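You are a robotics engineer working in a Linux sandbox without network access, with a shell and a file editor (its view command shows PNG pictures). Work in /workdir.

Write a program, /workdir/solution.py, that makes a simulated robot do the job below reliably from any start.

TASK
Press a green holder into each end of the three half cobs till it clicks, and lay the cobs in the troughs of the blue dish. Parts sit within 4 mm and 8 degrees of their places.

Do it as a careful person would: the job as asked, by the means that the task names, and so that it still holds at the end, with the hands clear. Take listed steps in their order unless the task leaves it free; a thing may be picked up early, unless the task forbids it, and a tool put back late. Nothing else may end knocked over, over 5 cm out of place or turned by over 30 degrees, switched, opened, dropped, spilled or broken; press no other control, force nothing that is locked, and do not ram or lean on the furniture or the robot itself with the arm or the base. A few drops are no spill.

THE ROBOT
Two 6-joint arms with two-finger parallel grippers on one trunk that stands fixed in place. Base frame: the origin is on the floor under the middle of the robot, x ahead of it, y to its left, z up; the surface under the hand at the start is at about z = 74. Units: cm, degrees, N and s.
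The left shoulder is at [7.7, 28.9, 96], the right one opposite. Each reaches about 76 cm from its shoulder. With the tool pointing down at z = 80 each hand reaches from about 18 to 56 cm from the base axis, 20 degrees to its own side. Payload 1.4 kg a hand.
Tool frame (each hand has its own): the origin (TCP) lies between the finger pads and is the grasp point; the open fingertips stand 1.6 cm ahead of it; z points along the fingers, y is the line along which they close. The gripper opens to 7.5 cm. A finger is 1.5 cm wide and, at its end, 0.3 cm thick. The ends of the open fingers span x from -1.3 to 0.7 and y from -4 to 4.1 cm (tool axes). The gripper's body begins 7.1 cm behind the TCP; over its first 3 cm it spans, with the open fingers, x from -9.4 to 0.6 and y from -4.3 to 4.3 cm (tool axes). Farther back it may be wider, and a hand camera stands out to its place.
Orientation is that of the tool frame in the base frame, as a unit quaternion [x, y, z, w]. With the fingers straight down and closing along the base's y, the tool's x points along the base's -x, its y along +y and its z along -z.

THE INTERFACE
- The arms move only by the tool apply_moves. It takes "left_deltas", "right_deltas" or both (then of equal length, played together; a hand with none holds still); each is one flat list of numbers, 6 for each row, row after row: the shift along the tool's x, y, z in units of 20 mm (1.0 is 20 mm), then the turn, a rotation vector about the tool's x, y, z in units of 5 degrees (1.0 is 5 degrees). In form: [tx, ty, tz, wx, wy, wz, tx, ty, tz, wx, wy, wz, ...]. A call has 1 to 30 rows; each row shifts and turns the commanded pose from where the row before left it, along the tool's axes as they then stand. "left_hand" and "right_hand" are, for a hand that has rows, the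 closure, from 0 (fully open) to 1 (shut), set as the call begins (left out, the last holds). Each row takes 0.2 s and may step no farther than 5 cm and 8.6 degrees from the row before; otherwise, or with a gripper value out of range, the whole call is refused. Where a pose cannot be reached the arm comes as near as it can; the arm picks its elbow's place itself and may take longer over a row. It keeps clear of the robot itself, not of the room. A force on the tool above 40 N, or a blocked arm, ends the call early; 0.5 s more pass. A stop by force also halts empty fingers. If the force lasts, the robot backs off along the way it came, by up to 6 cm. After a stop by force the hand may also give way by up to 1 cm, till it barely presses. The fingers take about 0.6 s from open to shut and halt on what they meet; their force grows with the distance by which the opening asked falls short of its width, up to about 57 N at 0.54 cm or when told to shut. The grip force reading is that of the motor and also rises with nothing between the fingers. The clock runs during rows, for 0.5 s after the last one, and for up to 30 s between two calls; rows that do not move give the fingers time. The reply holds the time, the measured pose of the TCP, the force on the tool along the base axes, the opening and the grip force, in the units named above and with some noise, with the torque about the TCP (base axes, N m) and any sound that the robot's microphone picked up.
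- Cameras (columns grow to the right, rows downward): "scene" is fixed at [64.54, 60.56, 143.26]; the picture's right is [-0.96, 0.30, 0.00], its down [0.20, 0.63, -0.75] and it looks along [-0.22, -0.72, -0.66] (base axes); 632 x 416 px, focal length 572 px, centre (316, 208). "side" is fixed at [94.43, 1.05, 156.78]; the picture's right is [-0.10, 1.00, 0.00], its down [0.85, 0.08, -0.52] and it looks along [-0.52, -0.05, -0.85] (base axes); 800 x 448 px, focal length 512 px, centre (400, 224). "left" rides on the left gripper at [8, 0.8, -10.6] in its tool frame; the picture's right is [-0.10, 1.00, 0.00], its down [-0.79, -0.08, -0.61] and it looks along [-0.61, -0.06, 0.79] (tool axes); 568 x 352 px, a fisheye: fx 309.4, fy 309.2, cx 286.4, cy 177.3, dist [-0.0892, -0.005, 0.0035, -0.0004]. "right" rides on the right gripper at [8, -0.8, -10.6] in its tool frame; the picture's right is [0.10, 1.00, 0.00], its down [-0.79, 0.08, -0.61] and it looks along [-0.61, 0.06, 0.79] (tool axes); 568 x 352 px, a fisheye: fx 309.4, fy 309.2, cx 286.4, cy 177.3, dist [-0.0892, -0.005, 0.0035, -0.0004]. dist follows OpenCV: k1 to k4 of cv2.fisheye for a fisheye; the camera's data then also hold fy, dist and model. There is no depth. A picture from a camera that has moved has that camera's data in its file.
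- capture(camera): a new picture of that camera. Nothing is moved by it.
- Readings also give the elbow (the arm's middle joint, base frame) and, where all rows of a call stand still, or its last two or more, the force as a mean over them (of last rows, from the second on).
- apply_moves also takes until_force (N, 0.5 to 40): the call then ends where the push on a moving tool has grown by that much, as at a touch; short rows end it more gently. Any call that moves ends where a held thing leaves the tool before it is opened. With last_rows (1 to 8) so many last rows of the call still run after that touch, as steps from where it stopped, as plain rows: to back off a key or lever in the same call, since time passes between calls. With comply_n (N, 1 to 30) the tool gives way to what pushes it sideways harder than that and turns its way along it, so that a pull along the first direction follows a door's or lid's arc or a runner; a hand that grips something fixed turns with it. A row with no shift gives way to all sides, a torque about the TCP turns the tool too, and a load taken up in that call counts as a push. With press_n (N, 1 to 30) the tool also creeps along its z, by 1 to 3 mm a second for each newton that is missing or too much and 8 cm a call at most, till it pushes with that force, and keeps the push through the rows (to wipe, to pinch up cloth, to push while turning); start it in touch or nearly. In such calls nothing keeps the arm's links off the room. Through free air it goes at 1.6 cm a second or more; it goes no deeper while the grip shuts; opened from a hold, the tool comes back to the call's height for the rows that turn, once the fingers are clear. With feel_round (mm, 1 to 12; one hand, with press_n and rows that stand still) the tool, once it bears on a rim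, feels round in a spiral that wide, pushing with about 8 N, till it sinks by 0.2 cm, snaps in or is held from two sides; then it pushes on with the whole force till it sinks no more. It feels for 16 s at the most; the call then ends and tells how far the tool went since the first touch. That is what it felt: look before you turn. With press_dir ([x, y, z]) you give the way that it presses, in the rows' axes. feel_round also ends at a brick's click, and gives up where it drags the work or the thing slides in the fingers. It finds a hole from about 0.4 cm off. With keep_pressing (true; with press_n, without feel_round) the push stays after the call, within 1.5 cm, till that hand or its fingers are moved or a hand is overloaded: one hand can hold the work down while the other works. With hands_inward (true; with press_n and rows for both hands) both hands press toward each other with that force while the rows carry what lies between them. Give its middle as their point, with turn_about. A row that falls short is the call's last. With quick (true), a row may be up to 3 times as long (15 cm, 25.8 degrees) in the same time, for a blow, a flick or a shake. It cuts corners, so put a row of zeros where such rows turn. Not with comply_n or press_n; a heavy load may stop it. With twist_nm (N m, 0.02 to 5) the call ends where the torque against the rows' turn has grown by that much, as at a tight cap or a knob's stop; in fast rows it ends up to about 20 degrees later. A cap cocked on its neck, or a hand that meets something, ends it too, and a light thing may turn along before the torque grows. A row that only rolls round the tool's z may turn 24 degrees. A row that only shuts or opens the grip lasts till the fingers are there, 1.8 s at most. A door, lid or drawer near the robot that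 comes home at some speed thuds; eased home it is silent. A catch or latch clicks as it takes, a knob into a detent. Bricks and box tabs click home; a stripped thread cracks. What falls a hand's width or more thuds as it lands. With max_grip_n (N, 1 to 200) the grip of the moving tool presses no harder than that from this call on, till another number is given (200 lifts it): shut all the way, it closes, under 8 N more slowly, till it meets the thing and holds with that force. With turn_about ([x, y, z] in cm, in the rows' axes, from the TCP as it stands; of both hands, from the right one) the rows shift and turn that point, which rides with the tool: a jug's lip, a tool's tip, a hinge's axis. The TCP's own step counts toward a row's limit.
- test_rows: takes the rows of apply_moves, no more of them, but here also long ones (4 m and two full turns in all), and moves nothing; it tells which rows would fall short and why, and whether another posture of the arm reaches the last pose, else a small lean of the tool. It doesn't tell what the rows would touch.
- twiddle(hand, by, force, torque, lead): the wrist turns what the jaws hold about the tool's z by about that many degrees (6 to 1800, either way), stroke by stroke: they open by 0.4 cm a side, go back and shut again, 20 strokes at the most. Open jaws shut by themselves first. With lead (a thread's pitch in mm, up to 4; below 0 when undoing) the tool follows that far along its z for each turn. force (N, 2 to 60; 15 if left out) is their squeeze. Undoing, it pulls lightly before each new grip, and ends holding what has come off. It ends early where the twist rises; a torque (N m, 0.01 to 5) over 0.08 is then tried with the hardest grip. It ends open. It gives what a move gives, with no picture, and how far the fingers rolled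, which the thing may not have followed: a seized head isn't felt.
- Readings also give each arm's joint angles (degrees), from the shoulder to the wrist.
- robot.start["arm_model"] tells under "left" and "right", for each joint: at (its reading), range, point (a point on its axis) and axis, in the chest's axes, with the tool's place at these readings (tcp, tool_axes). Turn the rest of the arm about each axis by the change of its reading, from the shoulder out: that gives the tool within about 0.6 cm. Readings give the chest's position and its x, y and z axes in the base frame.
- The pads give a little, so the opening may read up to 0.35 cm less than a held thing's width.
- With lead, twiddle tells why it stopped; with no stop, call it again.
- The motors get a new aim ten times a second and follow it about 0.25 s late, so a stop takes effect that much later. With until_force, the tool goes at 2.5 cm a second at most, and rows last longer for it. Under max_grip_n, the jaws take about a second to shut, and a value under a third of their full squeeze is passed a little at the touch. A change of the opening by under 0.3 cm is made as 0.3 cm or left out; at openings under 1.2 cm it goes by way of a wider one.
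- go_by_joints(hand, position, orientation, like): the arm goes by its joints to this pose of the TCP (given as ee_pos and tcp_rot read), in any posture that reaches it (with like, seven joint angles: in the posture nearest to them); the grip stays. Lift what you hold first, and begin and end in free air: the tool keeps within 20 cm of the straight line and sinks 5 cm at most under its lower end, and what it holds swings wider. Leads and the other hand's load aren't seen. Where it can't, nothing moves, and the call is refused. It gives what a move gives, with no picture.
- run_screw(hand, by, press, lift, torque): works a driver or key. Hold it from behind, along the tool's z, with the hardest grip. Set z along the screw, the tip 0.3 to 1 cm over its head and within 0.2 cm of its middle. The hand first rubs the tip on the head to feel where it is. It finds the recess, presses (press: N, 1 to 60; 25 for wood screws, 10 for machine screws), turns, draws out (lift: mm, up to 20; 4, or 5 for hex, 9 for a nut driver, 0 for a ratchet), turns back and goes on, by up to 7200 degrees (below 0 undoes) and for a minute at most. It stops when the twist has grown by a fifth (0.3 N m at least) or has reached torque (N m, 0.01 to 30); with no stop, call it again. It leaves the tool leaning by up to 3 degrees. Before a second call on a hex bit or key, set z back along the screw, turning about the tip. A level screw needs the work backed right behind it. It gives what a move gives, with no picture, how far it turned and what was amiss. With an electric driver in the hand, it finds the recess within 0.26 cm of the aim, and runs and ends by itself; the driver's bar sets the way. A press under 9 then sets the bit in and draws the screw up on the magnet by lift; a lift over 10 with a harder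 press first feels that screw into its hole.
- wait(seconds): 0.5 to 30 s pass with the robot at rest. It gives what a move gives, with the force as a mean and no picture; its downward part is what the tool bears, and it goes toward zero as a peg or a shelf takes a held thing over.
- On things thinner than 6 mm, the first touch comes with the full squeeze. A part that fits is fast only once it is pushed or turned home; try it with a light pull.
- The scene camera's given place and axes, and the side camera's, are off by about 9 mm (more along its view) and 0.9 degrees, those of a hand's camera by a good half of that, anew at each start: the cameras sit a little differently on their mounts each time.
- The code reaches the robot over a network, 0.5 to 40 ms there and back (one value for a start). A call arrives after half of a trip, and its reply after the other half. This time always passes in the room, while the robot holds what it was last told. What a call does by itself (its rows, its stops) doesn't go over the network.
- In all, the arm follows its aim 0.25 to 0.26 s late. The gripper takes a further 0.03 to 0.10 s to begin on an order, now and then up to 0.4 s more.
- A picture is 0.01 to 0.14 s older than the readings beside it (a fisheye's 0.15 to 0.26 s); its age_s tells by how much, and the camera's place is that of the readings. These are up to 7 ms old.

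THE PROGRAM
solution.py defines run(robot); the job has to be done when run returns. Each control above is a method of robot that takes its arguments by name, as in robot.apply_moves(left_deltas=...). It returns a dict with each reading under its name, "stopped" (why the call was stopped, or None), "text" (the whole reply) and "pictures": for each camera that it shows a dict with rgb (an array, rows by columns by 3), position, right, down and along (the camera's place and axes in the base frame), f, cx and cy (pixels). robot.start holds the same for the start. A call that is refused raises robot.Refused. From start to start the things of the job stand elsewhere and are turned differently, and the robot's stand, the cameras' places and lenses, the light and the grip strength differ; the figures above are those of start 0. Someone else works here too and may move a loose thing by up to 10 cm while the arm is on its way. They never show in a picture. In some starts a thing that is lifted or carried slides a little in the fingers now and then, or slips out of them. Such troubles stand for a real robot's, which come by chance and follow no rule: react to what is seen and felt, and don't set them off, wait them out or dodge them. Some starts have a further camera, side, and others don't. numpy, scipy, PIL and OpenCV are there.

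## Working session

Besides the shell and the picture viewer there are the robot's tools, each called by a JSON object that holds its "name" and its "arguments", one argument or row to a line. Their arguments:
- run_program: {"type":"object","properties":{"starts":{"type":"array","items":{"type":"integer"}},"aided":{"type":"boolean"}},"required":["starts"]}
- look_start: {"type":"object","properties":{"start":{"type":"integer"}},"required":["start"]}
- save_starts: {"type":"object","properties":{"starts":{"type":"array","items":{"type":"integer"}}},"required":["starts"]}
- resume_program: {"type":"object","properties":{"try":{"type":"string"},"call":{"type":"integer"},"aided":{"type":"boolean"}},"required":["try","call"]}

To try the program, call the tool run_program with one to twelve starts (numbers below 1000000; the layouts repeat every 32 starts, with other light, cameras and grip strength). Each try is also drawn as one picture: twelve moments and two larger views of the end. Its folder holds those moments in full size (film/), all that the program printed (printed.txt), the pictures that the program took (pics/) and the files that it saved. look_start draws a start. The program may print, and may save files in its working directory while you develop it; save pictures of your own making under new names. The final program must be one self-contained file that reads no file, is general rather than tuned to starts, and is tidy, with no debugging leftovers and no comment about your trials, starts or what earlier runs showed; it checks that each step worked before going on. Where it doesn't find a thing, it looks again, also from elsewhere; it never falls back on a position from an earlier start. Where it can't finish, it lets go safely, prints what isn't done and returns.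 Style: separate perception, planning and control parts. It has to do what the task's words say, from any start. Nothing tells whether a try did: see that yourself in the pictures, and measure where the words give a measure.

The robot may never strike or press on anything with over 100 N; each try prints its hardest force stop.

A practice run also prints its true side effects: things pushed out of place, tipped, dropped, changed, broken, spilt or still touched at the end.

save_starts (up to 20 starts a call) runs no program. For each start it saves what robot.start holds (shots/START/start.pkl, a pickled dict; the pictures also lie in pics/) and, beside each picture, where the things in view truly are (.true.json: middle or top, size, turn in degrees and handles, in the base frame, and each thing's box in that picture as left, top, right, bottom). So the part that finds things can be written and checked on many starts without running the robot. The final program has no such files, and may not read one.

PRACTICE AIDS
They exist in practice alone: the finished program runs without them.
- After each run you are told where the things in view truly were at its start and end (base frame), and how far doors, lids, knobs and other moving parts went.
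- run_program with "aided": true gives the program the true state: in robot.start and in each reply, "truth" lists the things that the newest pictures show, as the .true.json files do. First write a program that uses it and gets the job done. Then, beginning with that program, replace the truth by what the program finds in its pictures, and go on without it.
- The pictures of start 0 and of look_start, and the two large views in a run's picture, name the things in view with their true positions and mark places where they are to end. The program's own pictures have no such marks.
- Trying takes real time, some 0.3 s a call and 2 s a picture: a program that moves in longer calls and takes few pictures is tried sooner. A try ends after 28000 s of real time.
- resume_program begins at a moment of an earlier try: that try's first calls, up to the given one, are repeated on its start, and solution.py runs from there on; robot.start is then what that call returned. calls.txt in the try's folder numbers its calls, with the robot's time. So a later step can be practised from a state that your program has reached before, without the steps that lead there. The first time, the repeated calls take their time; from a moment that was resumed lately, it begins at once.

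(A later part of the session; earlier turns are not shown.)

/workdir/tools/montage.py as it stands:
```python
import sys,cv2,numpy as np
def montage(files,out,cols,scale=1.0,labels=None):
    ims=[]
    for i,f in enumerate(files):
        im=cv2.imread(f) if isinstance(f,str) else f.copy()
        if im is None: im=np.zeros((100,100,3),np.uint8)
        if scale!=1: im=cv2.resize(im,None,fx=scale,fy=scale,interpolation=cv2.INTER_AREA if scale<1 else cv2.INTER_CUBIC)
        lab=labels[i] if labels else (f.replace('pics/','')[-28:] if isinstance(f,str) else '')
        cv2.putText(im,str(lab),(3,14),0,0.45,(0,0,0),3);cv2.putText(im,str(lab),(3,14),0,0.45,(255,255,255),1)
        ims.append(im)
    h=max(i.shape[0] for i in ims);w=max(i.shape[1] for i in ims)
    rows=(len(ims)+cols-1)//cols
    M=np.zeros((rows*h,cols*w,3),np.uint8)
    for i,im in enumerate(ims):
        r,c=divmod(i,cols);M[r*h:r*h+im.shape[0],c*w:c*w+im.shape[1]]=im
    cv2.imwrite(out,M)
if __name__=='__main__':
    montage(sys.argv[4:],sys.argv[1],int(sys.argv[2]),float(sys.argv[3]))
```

```bash
cd /workdir && cat parts/p4_act.py
```

```text
# ======================================================================================
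# Control: moving the arms, and the steps of the job
# ======================================================================================

ROW_UNITS = np.r_[[2.0] * 3, [5 * DEG] * 3]
ROWS_PER_CALL = 30
ROW_TURN = 7.5 * DEG
FREE_PACE, CAREFUL_PACE = 3.2, 1.0      # cm for each row
NO_PUSH = np.zeros(3)
GRIPPED_WIDTHS = {COB: (4.0, 4.9), HOLDER: (1.3, 2.1)}
PIN_LENGTH = PIN_TIP - COLLAR


class Driver:
    """Plays joint angles on the robot as rows, and keeps the scene's readings up to date."""

    def __init__(self, robot, scene):
        self.robot, self.scene = robot, scene
        self.aims = {arm: arm.readings for arm in scene.arms}       # what is commanded, as readings
        self.goals = {arm: arm.joints() for arm in scene.arms}      # the true joints that this is meant to give
        self.trims = {arm: np.zeros(6) for arm in scene.arms}       # what friction asks for on top

    def capture(self, camera):
        return self.scene.picture(camera, self.robot.capture(camera=camera)['pictures'][camera])

    def give(self, arm, joints, push=NO_PUSH):
        """How far the joints yield to the load that the hand carries and to a push that it gives."""
        frames = arm.frames(joints)
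        local, weight = (arm.load.pose.value[:3, 3], arm.load.kind.weight) if arm.load else (TIP, 0)
        return joint_torques(frames, transform(frames[-1], local[None])[..., 0, :], push + weight * UP) / STIFFNESS

    def aim(self, arm, joints, push=NO_PUSH):
        """The readings to command so that the joints truly stand at these angles while the hand pushes."""
        bend = FLEX_SHARE * (self.give(arm, joints, push) - self.give(arm, joints))
        aim = joints - arm.error(joints - arm.zero.value) + self.give(arm, joints, push) + bend + self.trims[arm]
        return np.clip(aim, JOINT_LOW, JOINT_HIGH)

    def rows(self, corners, pace):
        """Aims, one for each row, that lead the arms (arm -> aims) through their corners in step."""
        ways = {arm: np.r_[[self.aims[arm]], aims] for arm, aims in corners.items()}
        counts = 1
        for arm, way in ways.items():
            tools = link_frames(arm.nominal_root, np.linspace(way[:-1], way[1:], 9))[-1]
            steps = inverse(tools[:-1]) @ tools[1:]
            turns = np.arccos(np.clip((np.trace(steps, axis1=-2, axis2=-1) - 2) / 2, -1, 1))
            need = np.maximum(np.linalg.norm(steps[..., :3, 3], axis=-1) / pace, turns / ROW_TURN).max(0) * 8
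            counts = np.maximum(counts, np.ceil(need).astype(int))
        return {arm: np.concatenate([np.linspace(first, last, count + 1)[1:]
                                     for first, last, count in zip(way, way[1:], counts)]) for arm, way in ways.items()}

    def play(self, corners, pace=CAREFUL_PACE, **options):
        """Moves the arms through aims and lets them come to rest; returns the text of the replies."""
        paths = self.rows({arm: np.r_[aims, [aims[-1]] * 2] for arm, aims in corners.items()}, pace)
        text = ''
        for first in range(0, len(next(iter(paths.values()))), ROWS_PER_CALL):
            for arm, path in paths.items():
                aims = np.r_[[self.aims[arm]], path[first:first + ROWS_PER_CALL]]
                tools = link_frames(arm.nominal_root, aims)[-1]
                steps = [to_step(step) / ROW_UNITS for step in inverse(tools[:-1]) @ tools[1:]]
                options[arm.name + '_deltas'] = np.ravel(steps).tolist()
                self.aims[arm] = aims[-1]
            reply = self.robot.apply_moves(**options)
            self.scene.read(reply)
            text += reply['text']
            if reply['stopped']:
                for arm in paths:
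                    self.resync(arm)
                raise Trouble(reply['stopped'])
        return text

    def resync(self, arm):
        """After a stop the robot aims at the pose that it has."""
        self.aims[arm], self.goals[arm], self.trims[arm] = arm.readings, arm.joints(), np.zeros(6)

    def follow(self, arm, corners, opening=None):
        """Goes through free air by the corners of a way, pausing at each so as not to cut it."""
        self.trims[arm] = np.zeros(6)
        self.goals[arm] = corners[-1]
        options = {} if opening is None else {arm.name + '_hand': 1 - opening / FULL_OPENING}
        self.play({arm: np.repeat(self.aim(arm, np.array(corners)), 2, 0)[:-1]}, FREE_PACE, **options)
        if np.abs(arm.joints() - corners[-1]).max() > 3 * DEG:
            self.resync(arm)
            raise Trouble(f'the {arm.name} arm did not get to where it was sent')

    def line(self, arm, tool, push=NO_PUSH, pace=CAREFUL_PACE):
        """Takes the tool along a straight line."""
        start = arm.tool(self.goals[arm])
        step = to_step(inverse(start) @ tool)
        shares = np.linspace(0, 1, int(np.linalg.norm(step[:3]) / pace) + 2)[1:]
        joints = arm.solve(np.array([start @ from_step(share * step) for share in shares]))
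        if arm.slack(joints).min() < -DEG:
            raise Trouble(f'the {arm.name} arm cannot go straight on')
        self.goals[arm] = joints[-1]
        return self.play({arm: self.aim(arm, joints, push)}, 1.3 * pace)

    def settle(self, arm, tolerance):
        """Trims the aim till the hand, in free air, stands at its goal in spite of the joints' friction."""
        for _ in range(4):
            goal = self.goals[arm]
            miss = to_step(inverse(arm.tool()) @ arm.tool(goal))
            if np.linalg.norm(miss * (1, 1, 1, 5, 5, 5)) < tolerance:
                return
            self.trims[arm] = np.clip(self.trims[arm] + goal - arm.joints(), -2 * DEG, 2 * DEG)
            self.play({arm: [self.aim(arm, goal)]})

    def grip(self, arm, opening):
        """Sets the fingers; at no opening they squeeze with their full force."""
        self.play({arm: [self.aims[arm]] * 3}, **{arm.name + '_hand': 1 - opening / FULL_OPENING})


class Press:
    """Pushes a holder and a cob together along their axis.

    The joints are soft, so each arm aims beyond its place by what they yield to the force.
    """

    def __init__(self, driver, cob_arm, pin_arm, seat):
        self.driver, self.cob_arm, self.pin_arm = driver, cob_arm, pin_arm
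        self.holding = driver.goals[cob_arm]
        self.start = pin_arm.tool(driver.goals[pin_arm])
        self.seat = seat
        self.axis = (cob_arm.load.place() @ seat)[:3, X]
        self.force = 0.0
        self.first_depth = self.aimed_depth = self.depth()

    def depth(self):
        """How deep the pin is in the cob, allowing for the unread bend of the links."""
        places = []
        for arm, force in ((self.cob_arm, -self.force), (self.pin_arm, self.force)):
            joints = arm.joints()
            bend = FLEX_SHARE * (self.driver.give(arm, joints, force * self.axis) - self.driver.give(arm, joints))
            places.append(arm.tool(joints - bend) @ arm.load.pose.value)
        return (inverse(places[0] @ self.seat) @ places[1])[X, 3] + PIN_LENGTH

    def push(self, force, depth):
        """Aims at a depth and a force; tells whether the holder was heard to click."""
        driver = self.driver
        forces = np.linspace(self.force, force, 3 + int(abs(force - self.force) / 2))[1:, None]
        depths = np.linspace(self.aimed_depth, depth, len(forces) + 1)[1:, None]
        pressing = self.pin_arm.solve(shift(*((depths - self.first_depth) * self.axis).T) @ self.start)
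        self.force, self.aimed_depth, driver.goals[self.pin_arm] = force, depth, pressing[-1]
        text = driver.play({self.pin_arm: driver.aim(self.pin_arm, pressing, forces * self.axis),
                            self.cob_arm: driver.aim(self.cob_arm, self.holding, -forces * self.axis)})
        if self.force and self.depth() > PIN_LENGTH + 1:
            self.push(0, -.6)
            raise Trouble('the holder slid off the cob')
        return any(line.startswith('heard') and ('snap' in line or 'click' in line) for line in text.split('\n'))

    def enter(self):
        """Feeds the pin in with a light push; False if it bears on the cob's face instead."""
        self.push(0, .7)
        for force in (2, 4, 6, 8):
            self.push(force, max(self.depth(), .3) + .1)
            if self.depth() > .75:
                return True
        return False

    def drive_home(self):
        for force in np.arange(self.force + 2, PRESS_FORCE + 4, 2):
            if self.push(force, np.clip(self.depth() + .15, self.aimed_depth, PIN_LENGTH + .1)):
                return True
        return False

    def relax(self):
        self.push(0, self.depth())


class Job:
    """Decides from the state of the scene what comes next, does it, and checks it."""

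    def __init__(self, robot):
        self.scene = Scene(robot.start)
        self.planner = Planner(self.scene)
        self.driver = Driver(robot, self.scene)
        self.hunts = 0

    # ---- moving about

    def make_way(self, arm, postures):
        """Sends the other arm aside if it is near any of the postures."""
        planner, other = self.planner, self.scene.other(arm)
        needed = [body for joints in postures for body in planner.reach_of(arm, joints)]
        if clearance(balls_of(planner.reach_of(other)), needed) < 2:
            for place in planner.waiting_places(other, needed)[:6]:
                way = planner.route(other, place)
                if way is not None:
                    return self.driver.follow(other, way[1:])

    def travel(self, arm, goal, then=(), opening=None):
        """Brings the arm to a posture, with room for those that follow it."""
        self.make_way(arm, [goal, *then])
        way = self.planner.route(arm, goal)
        if way is None:
            self.make_way(arm, [*np.linspace(arm.joints(), goal, 6), *then])
            way = self.planner.route(arm, goal)
        if way is None:
            raise Trouble(f'no free way for the {arm.name} arm')
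        self.driver.follow(arm, way[1:], opening)

    def hover(self, arm, tool, opening=None):
        self.travel(arm, arm.solve(shift(z=HOVER) @ tool), [arm.solve(tool)], opening)

    def descend(self, arm, tool):
        for height, tolerance in ((.8, .1), (0, .12)):
            self.driver.line(arm, shift(z=height) @ tool)
            self.driver.settle(arm, tolerance)

    def rise(self, arm):
        """Lifts the hand straight up, as far as the arm allows."""
        tools = shift(z=np.linspace(0, HOVER, 11)) @ arm.tool(self.driver.goals[arm])
        able = np.cumprod(arm.slack(arm.solve(tools)) > 0).sum()
        if able > 1:
            self.driver.line(arm, tools[able - 1])

    # ---- looking

    def look(self, arm):
        picture = self.driver.capture(arm.name)
        self.scene.observe(picture)
        return picture

    def look_at(self, arm, target):
        """A picture, in a list, of a point from a new side; none if the arm finds no such place."""
        posture = self.planner.view(arm, target)
        way = None if posture is None else self.planner.route(arm, posture)
        if way is None:
            return []
        self.driver.follow(arm, way[1:], None if arm.load else FULL_OPENING)
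        return [self.look(arm)]

    def to_rest(self, arm):
        self.travel(arm, rest(arm))

    def survey(self):
        """Finds the dish, then learns the arms' true geometry and the places of all things from views round it."""
        scene, driver = self.scene, self.driver
        pictures = []
        for swing in (0, 25, -25):
            for arm in scene.arms:
                driver.follow(arm, [rest(arm, swing)], FULL_OPENING)
            pictures += [driver.capture(camera) for camera in (scene.cameras if swing else scene.fixed)]
            scene.find(pictures, [DISH])
            if scene.things:
                break
        else:
            raise Trouble('the dish was not found')
        scene.confirm(pictures, [])
        scene.map_patch()
        scene.find_leaflet(pictures)
        for arm in scene.arms:
            for target in scene.around_dish():
                pictures += self.look_at(arm, target)
            self.to_rest(arm)
        scene.find(pictures)
        scene.start_over()
        scene.confirm(pictures, list(scene.things))
        scene.map_patch()
        scene.find_leaflet(pictures)

    def hunt(self):
        """Looks for the missing things: from where the cameras are, then where they were last, then all round."""
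        scene = self.scene
        self.hunts += 1
        pictures = [self.driver.capture(camera) for camera in scene.cameras]
        targets = [thing.place()[:3, 3] for thing in scene.missing if thing.place()[Z, 3] > TABLE][:2] * 2
        for target in [None, *targets, *scene.around_dish()]:
            if target is not None:
                arm = min(scene.arms, key=lambda arm: np.linalg.norm(target - arm.root.value[:3, 3]) + 30 * bool(arm.load))
                pictures = pictures[-4:] + (self.look_at(arm, target) or self.look_at(scene.other(arm), target))
            scene.find(pictures)
            if not scene.missing:
                self.hunts = 0
                break
        scene.confirm(pictures, [])
        scene.map_patch()

    def check_lying(self, arm, thing):
        """Makes sure from close by that a thing still lies where it was seen, and that its neighbours do."""
        scene = self.scene
        scene.unsettle(thing)
        picture = self.look(arm)
        if not thing.match > .7:
            before = thing.place()
            scene.lose(thing)
            scene.find([picture], [thing.kind])
            if thing in scene.missing or np.linalg.norm((thing.place() - before)[:3, 3]) > 1:
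                raise Trouble(f'a {thing.kind.name} is not where it was')
            scene.observe(picture)

    def check_held(self, arm):
        """Makes sure that the hand still holds its load, and sees how."""
        thing = arm.load
        low, high = GRIPPED_WIDTHS[thing.kind]
        if not low < arm.opening < high:
            raise Trouble(f'the {arm.name} hand does not hold its {thing.kind.name}')
        self.scene.unsettle(thing)
        self.look(arm)

    # ---- taking and leaving things

    def take(self, arm, thing, grips, grip):
        """Picks a thing up; returns its roll, in the hand, from the way that it lay."""
        scene, driver = self.scene, self.driver
        thing.failures += 1
        self.hover(arm, upright(thing.place()) @ grip.tool, grip.opening)
        before = thing.place()
        self.check_lying(arm, thing)
        if before[:3, X] @ thing.place()[:3, X] < 0:
            if thing.kind is HOLDER:
                raise Trouble('the holder lies the other way round')
            scene.turn_round(thing)
        tool = upright(thing.place()) @ grip.tool
        if not np.isfinite(self.planner.rate(arm, tool[None], np.array([grip.opening]),
                                             self.planner.obstacles([thing]), leeway=True)[0]):
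            raise Trouble(f'no room to grip the {thing.kind.name}')
        self.descend(arm, tool)
        driver.grip(arm, 0)
        scene.attach(thing, arm)
        roll = inverse(upright(thing.place())) @ thing.place()
        self.rise(arm)
        self.check_held(arm)
        thing.failures -= 1
        return roll

    def leave(self, arm, place):
        """Sets the load down at a place, and sees where it has come to lie."""
        scene, driver, thing = self.scene, self.driver, arm.load
        self.descend(arm, shift(z=.25) @ place @ inverse(thing.pose.value))
        driver.line(arm, place @ inverse(thing.pose.value), push=-.7 * thing.kind.weight * UP)
        scene.detach(arm)
        driver.grip(arm, release_opening(thing))
        self.rise(arm)
        self.check_lying(arm, thing)

    def carry(self, arm, place):
        self.hover(arm, place @ inverse(arm.load.pose.value))
        self.check_held(arm)
        self.leave(arm, place)

    def set_aside(self, arm):
        """Puts the load down on a free spot of the table."""
        spots, gaps = self.planner.free_spots(arm.load)
        distances = np.linalg.norm(spots[:, :3, 3] - arm.load.place()[:3, 3], axis=1)
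        place = self.planner.best_place(arm, spots[np.argsort(distances - 6 * gaps)[:600]])
        if place is None:
            raise Trouble(f'no room to put the {arm.load.kind.name} down')
        self.carry(arm, place)

    def drag(self, holder, arm, tool, pull):
        """Draws a holder that no grip reaches nearer, with the shut fingertips on top of it."""
        scene, driver = self.scene, self.driver
        holder.failures += 1
        before = holder.place()
        self.travel(arm, arm.solve(shift(z=3) @ tool), [arm.solve(tool), arm.solve(shift(*pull) @ tool)], FULL_OPENING / 2)
        self.check_lying(arm, holder)
        tool = shift(*(holder.place() - before)[:3, 3]) @ tool
        driver.grip(arm, 0)
        driver.line(arm, shift(z=.3) @ tool)
        driver.settle(arm, .1)
        for place, force in ((tool, 3), (shift(*pull) @ tool, 3), (shift(*pull) @ tool, 0)):
            driver.line(arm, shift(z=-.15) @ place, push=-force * UP)
        scene.put(holder, shift(*pull) @ holder.place())
        self.rise(arm)
        driver.grip(arm, FULL_OPENING / 2)
        self.check_lying(arm, holder)
        holder.failures -= 1

    def relay(self, thing, taker, grips, givers):
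        """Moves a thing so that the taker can grip it, or nearer to that; False if no arm can."""
        move = self.planner.relay(thing, taker, grips, givers)
        if move:
            giver, grip, spot = move
            self.carry(giver, spot @ self.take(giver, thing, grips, grip))
        return bool(move)

    def fetch_holder(self, taker, givers):
        """Brings one more holder to where the taker can grip it for pressing; False if none can be."""
        ready = [holder for holder, _ in self.planner.ready_holders(taker)]
        others = sorted((holder for holder in self.scene.loose(HOLDER) if holder not in ready), key=lambda holder:
                        np.linalg.norm(holder.place()[:3, 3] - taker.root.value[:3, 3]) + 20 * holder.failures)
        for holder in others:
            if self.relay(holder, taker, PRESS_GRIPS, givers):
                return True
        for holder in others:
            move = self.planner.drag(holder, givers)
            if move:
                self.drag(holder, *move)
                return True
        return False

    # ---- pressing a holder in

    def line_up(self, cob_arm, pin_arm, seat, distance):
        """Looks at cob and holder, and brings the holder onto the cob's axis at a distance from its seat."""
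        for arm in (cob_arm, pin_arm):
            self.check_held(arm)
        target = cob_arm.load.place() @ seat @ shift(-distance)
        self.driver.line(pin_arm, target @ inverse(pin_arm.load.pose.value))
        self.driver.settle(pin_arm, .08)

    def press(self, cob_arm, pin_arm):
        scene, driver = self.scene, self.driver
        cob, holder = cob_arm.load, pin_arm.load
        found = self.planner.meeting(cob_arm, pin_arm, [end for end in (-1, 1) if end not in cob.holders])
        if found is None:
            holder.failures += 1
            return self.set_aside(pin_arm if holder.failures < 3 else cob_arm)
        end, meeting = found
        self.travel(cob_arm, cob_arm.solve(meeting.cob @ inverse(cob.pose.value)))
        apart = cob.place() @ meeting.seat @ shift(-STANDOFF) @ inverse(holder.pose.value)
        way = self.planner.route(pin_arm, pin_arm.solve(apart))
        if way is None:
            raise Trouble('no free way to the cob')
        driver.follow(pin_arm, way[1:])
        self.line_up(cob_arm, pin_arm, meeting.seat, PIN_LENGTH + 1)
        clicked = False
        for sideways in ((0, 0), (0, 0), (.2, 0), (-.2, 0), (0, .2), (0, -.2)):
            self.line_up(cob_arm, pin_arm, meeting.seat @ shift(0, *sideways), PIN_LENGTH + .5)
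            press = Press(driver, cob_arm, pin_arm, meeting.seat)
            if press.enter():
                clicked = press.drive_home()
                press.relax()
                break
            press.push(0, -.6)
        if clicked:
            scene.join(cob, end, meeting.seat, pin_arm)
            driver.grip(pin_arm, 3.2)
        else:
            press.push(0, -.6)
        driver.line(pin_arm, cob.place() @ meeting.seat @ shift(-STANDOFF) @ inverse(holder.pose.value))
        if not clicked:
            raise Trouble('the holder did not click in')

    # ---- the whole job

    def lay(self, arm):
        scene, cob = self.scene, arm.load
        choose = lambda: self.planner.best_place(arm, np.array([trough @ rot(Z, turn) for turn in (0, np.pi)
                                                                for trough in scene.free_troughs(cob)]))
        place = choose()
        if place is None:
            return self.set_aside(arm)
        local = inverse(scene.dish.place()) @ place
        self.hover(arm, place @ inverse(cob.pose.value))
        scene.unsettle(cob)
        self.check_lying(arm, scene.dish)
        self.check_held(arm)
        self.leave(arm, scene.dish.place() @ local)

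    def go_on(self, cob_arm):
        """The next step with the cob that an arm holds."""
        pin_arm = self.scene.other(cob_arm)
        if len(cob_arm.load.holders) == 2:
            self.lay(cob_arm)
        elif pin_arm.load:
            self.press(cob_arm, pin_arm)
        elif ready := self.planner.ready_holders(pin_arm):
            self.take(pin_arm, ready[0][0], PRESS_GRIPS, ready[0][1])
        elif not self.fetch_holder(pin_arm, [pin_arm]):
            self.set_aside(cob_arm)

    def begin(self):
        """The next step toward holding a cob, with holders ready for it; False if there is none."""
        for arm, cob, grips in self.planner.jobs():
            other = self.scene.other(arm)
            free = [hand for hand in self.scene.arms if not hand.load]
            ready = len(self.planner.ready_holders(other)) + bool(other.load)
            direct = self.planner.grips(arm, cob, grips)
            if arm.load:
                self.set_aside(arm)
            elif ready + len(cob.holders) < 2 and self.fetch_holder(other, free):
                pass
            elif not ready and len(cob.holders) < 2:
                continue
            elif direct:
                self.take(arm, cob, grips, direct[min(cob.failures, len(direct) - 1)])
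            elif not self.relay(cob, arm, grips, free):
                continue
            return True
        return False

    def step(self):
        """Does the next thing; False when nothing is left to do."""
        scene = self.scene
        for thing in [thing for thing in scene.things if thing.arm is None and thing.misses >= 2]:
            scene.lose(thing)
        cob_arms = [arm for arm in scene.arms if arm.load and arm.load.kind is COB]
        if scene.missing and self.hunts < 2:
            self.hunt()
        elif cob_arms:
            self.go_on(cob_arms[0])
        elif not self.begin():
            return self.finish()
        return True

    def finish(self):
        """Frees the hands and takes a last look; True if that shows something to be put right."""
        scene = self.scene
        done = [cob for cob in scene.loose(COB) if scene.is_done(cob)]
        for arm in scene.arms:
            if arm.load:
                self.set_aside(arm)
            self.to_rest(arm)
        for camera in scene.cameras:
            scene.observe(self.driver.capture(camera))
        return any(cob.misses >= 2 or not scene.is_done(cob) for cob in done)

    def recover(self):
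        """Notes what the hands have lost, and gets them clear of the table and of each other."""
        scene = self.scene
        for arm in scene.arms:
            if arm.load and not GRIPPED_WIDTHS[arm.load.kind][0] < arm.opening < GRIPPED_WIDTHS[arm.load.kind][1]:
                opening = release_opening(arm.load)
                scene.lose(arm.load)
                self.driver.grip(arm, max(opening, arm.opening))
            if arm.tool()[Z, 3] < TABLE + HOVER:
                self.rise(arm)

    def run(self):
        self.survey()
        troubles = in_a_row = 0
        for _ in range(90):
            try:
                if in_a_row:
                    self.recover()
                if not self.step():
                    break
                in_a_row = 0
            except Trouble as trouble:
                print('Trouble:', trouble)
                troubles, in_a_row = troubles + 1, in_a_row + 1
                if troubles > 25 or in_a_row > 6:
                    break
        done = sum(self.scene.is_done(cob) for cob in self.scene.loose(COB))
        print('Done.' if done == COB.count else f'Not done: only {done} of {COB.count} cobs are in their troughs.')


def run(robot):
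    Job(robot).run()
```

```bash
cd /workdir && cat src/dev.py tools/replay.py tools/build.sh src/watchdog.py; ls runs | tail -8; ls runs/014_start7
```

```text
import pickle as _pk, traceback as _tb
np.set_printoptions(precision=2, suppress=True, linewidth=220)
_KIND = {'corn dish': DISH, 'half corn cob': COB, 'corn holder': HOLDER}


class _Rec:
    def __init__(s, robot):
        s.r = robot; s.start = robot.start; s.Refused = robot.Refused; s.log = []; s.last = robot.start
        s.log.append(('start', {}, s.strip(robot.start)))
    def strip(s, d):
        o = dict(d); o['pictures'] = {c: dict(p, rgb=cv2.imencode('.png', p['rgb'])[1]) for c, p in d.get('pictures', {}).items()}
        return o
    def __getattr__(s, n):
        def f(**k):
            d = getattr(s.r, n)(**k); s.last = dict(s.last, **d); s.log.append((n, k, s.strip(d)))
            for l in d.get('text', '').split('\n'):
                if l.startswith('heard') or l.startswith('stopped') or 'short' in l or 'reach' in l: print('   !', len(s.log) - 1, l[:200])
            return d
        return f


def _truth(rec, thing):
    T = [t for t in rec.last.get('truth', []) if _KIND.get(t['name']) is thing.kind]
    if not T: return ''
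    c = (thing.place() @ shift(1.1 * (thing.kind is HOLDER)))[:3, 3]
    t = min(T, key=lambda t: np.linalg.norm(t['centre'] - c))
    return f" true-est {t['centre'] - c}"


def _instrument(job, rec, after=None):
    sc = job.scene
    def nm(a):
        if isinstance(a, Arm): return a.name[0].upper()
        if isinstance(a, Thing): return a.kind.name[0] + str(a.pose.slot.start // 6) + str(a.place()[:2, 3].round(0))
        if isinstance(a, Grip): return 'slant%.0f/open%.1f/sc%.1f' % (a.slant, a.opening, a.score)
        return ''
    def wrap(o, name, post=None, pre=True):
        f = getattr(o, name)
        def g(*a, **k):
            if pre: print('%d t%.0f' % (len(rec.log), rec.last['time']), name, *filter(None, map(nm, a)), flush=True)
            try: return f(*a, **k)
            finally:
                if post: post(*a)
        setattr(o, name, g)
    for n in ('take', 'press', 'lay', 'drag', 'set_aside', 'carry', 'recover', 'finish'): wrap(job, n)
    show = lambda *a: print('   things', ' '.join('%s%s' % (nm(t), 'v%.1f' % t.pin_votes if t.kind is HOLDER else '') for t in sc.things), 'missing', [t.kind.name for t in sc.missing])
    wrap(job, 'survey', show); wrap(job, 'hunt', show)
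    wrap(job, 'check_lying', lambda a, t: print('   lying', len(rec.log) - 1, t.kind.name, 'm%.2f' % t.match, 'v%.2f' % t.pin_votes if t.kind is HOLDER else '', _truth(rec, t), 'misfit %.2f %.1f' % tuple(sc.misfit(t) / np.array([1, DEG])) if len(t.holders) == 2 else ''), False)
    wrap(job, 'check_held', lambda a: a.load and print('   held', len(rec.log) - 1, a.load.kind.name, 'm%.2f' % a.load.match, 'w%.2f' % a.opening, a.load.pose.value[:3, 3], _truth(rec, a.load), *(['other m%.2f' % sc.other(a).load.match] if sc.other(a).load else [])), False)
    push, relax = Press.push, Press.relax
    def p(self, f, d):
        r = push(self, f, d); self.trace = getattr(self, 'trace', []) + ['%.0f:%.2f' % (f, self.depth())]
        if f == 0 and len(self.trace) > 1: print('   push', *self.trace)
        return r
    Press.push = p


def run(robot):
    _watchdog(2400)
    rec = _Rec(robot); job = Job(rec); _instrument(job, rec); t0 = _time.process_time()
    import contextlib
    with open('log.txt', 'w', buffering=1) as f, contextlib.redirect_stdout(f):
        try: job.run()
        except Exception: print('CRASH', _tb.format_exc())
    L = open('log.txt').read().split('\n')
    print('cpu %.0f' % (_time.process_time() - t0), 'snaps', sum('heard: snap' in l for l in L), [l[:70] for l in L if l[:5] in ('Troub', 'Done.', 'Not d', 'CRASH')][:8])
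    _pk.dump(rec.log, open('rec.pkl', 'wb'))
"""Replays a recorded try through the code that made it (or other code), up to a call."""
import sys,pickle,runpy,io,contextlib,numpy as np,cv2
sys.path.insert(0,'/workdir/tools')
from montage import montage
np.set_printoptions(precision=2,suppress=True,linewidth=220)
class Stop(BaseException): pass
def decode(d): return dict(d,pictures={c:dict(p,rgb=cv2.imdecode(p['rgb'],1)) for c,p in d['pictures'].items()})
def record(run): return pickle.load(open(f'/workdir/runs/{run}/rec.pkl','rb'))
class Replay:
    class Refused(Exception): pass
    def __init__(s,run,stop): s.log=record(run);s.start=decode(s.log[0][2]);s.n=0;s.stop=stop
    def __getattr__(s,name):
        def f(**k):
            if s.n>=min(s.stop,len(s.log)-1): raise Stop
            s.n+=1;assert s.log[s.n][0]==name,(s.n,name);return decode(s.log[s.n][2])
        return f
def replay(run,stop,code=None,hook=None):
    G={};f=code or f'/workdir/runs/{run}/solution.py';exec(compile(open(f).read(),f,'exec'),G);r=Replay(run,stop);job=G['Job'](r);job.shots={}
    cap=job.driver.capture
    def capture(c):
        p=cap(c);p.n=r.n;p.rgb=decode(r.log[r.n][2])['pictures'][c]['rgb'];p.truth=r.log[r.n][2].get('truth');job.shots[r.n]=p;return p
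    job.driver.capture=capture
    if hook: hook(job,r,G)
    try: job.run()
    except Stop: pass
    return job,r,G
def draw(G,sc,p,S=2,crop=None):
    im=cv2.resize(np.ascontiguousarray((255*(p.rgb[...,::-1]/255.)**.7).astype(np.uint8)),None,fx=S,fy=S,interpolation=cv2.INTER_CUBIC);tf=G['transform']
    _,tools=sc.place_robot(p)
    for thing,kind,place,slopes,screen in sc.marks(p,tools):
        c=p.contour(kind,place)
        if c is None: continue
        local,u,n,_=c;vis=p.within(u)&G['on_outline'](kind,local)&~G['hidden'](p.pose[:3,3],tf(place,local),screen,.12);off,ok=p.edges(kind,u,n,3)
        for a,v,o,k in zip(u,vis,off,ok):
            if v: cv2.circle(im,tuple(((a+.5)*S-.5).round().astype(int)),1,(255,0,255) if k and abs(o)<1.5 else (0,0,255),-1)
        for x in {'holder':[4],'cob':[-5.5,5.5]}.get(kind.name,[]): cv2.drawMarker(im,tuple(((p.pixels(tf(place,np.array([[x,0,0.]])))[0]+.5)*S-.5).clip(-9,9999).round().astype(int)),(255,255,0),0,7)
    return im if crop is None else im[crop[1]*S:crop[3]*S,crop[0]*S:crop[2]*S]
def shots(run,ns,S=2,crop=None,code=None):
    out=[]
    def hook(job,r,G):
        ob=job.scene.observe
        def observe(p):
            ob(p)
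            if p.n in ns and p.n==r.n and p.n not in [o[0] for o in out]: out.append((p.n,draw(G,job.scene,p,S,crop)))
        job.scene.observe=observe
    res=replay(run,max(ns),code,hook);return [o[1] for o in out],res
#!/bin/bash
# build.sh [dev|final] [out]
cd /workdir; out=${2:-solution.py}
python3 - "$1" "$out" <<'P'
import sys
s='\n\n'.join(open(f'/workdir/parts/{p}.py').read() for p in('p1_model','p2_see','p3_plan','p4_act'))
if sys.argv[1]=='dev': s+='\n\n'+open('/workdir/src/watchdog.py').read()+open('/workdir/src/dev.py').read()
open(sys.argv[2],'w').write(s)
P
import os as _os, threading as _th, time as _time
def _watchdog(limit):
    def bark():
        _time.sleep(limit); print('WATCHDOG', flush=True); _os._exit(3)
    _th.Thread(target=bark, daemon=True).start()
011_start14
011_start21
011_start7
012_start7
013_start13
013_start7
014_start13
014_start7
calls.txt
film
film.png
log.txt
pics
printed.txt
rec.pkl
solution.py
```

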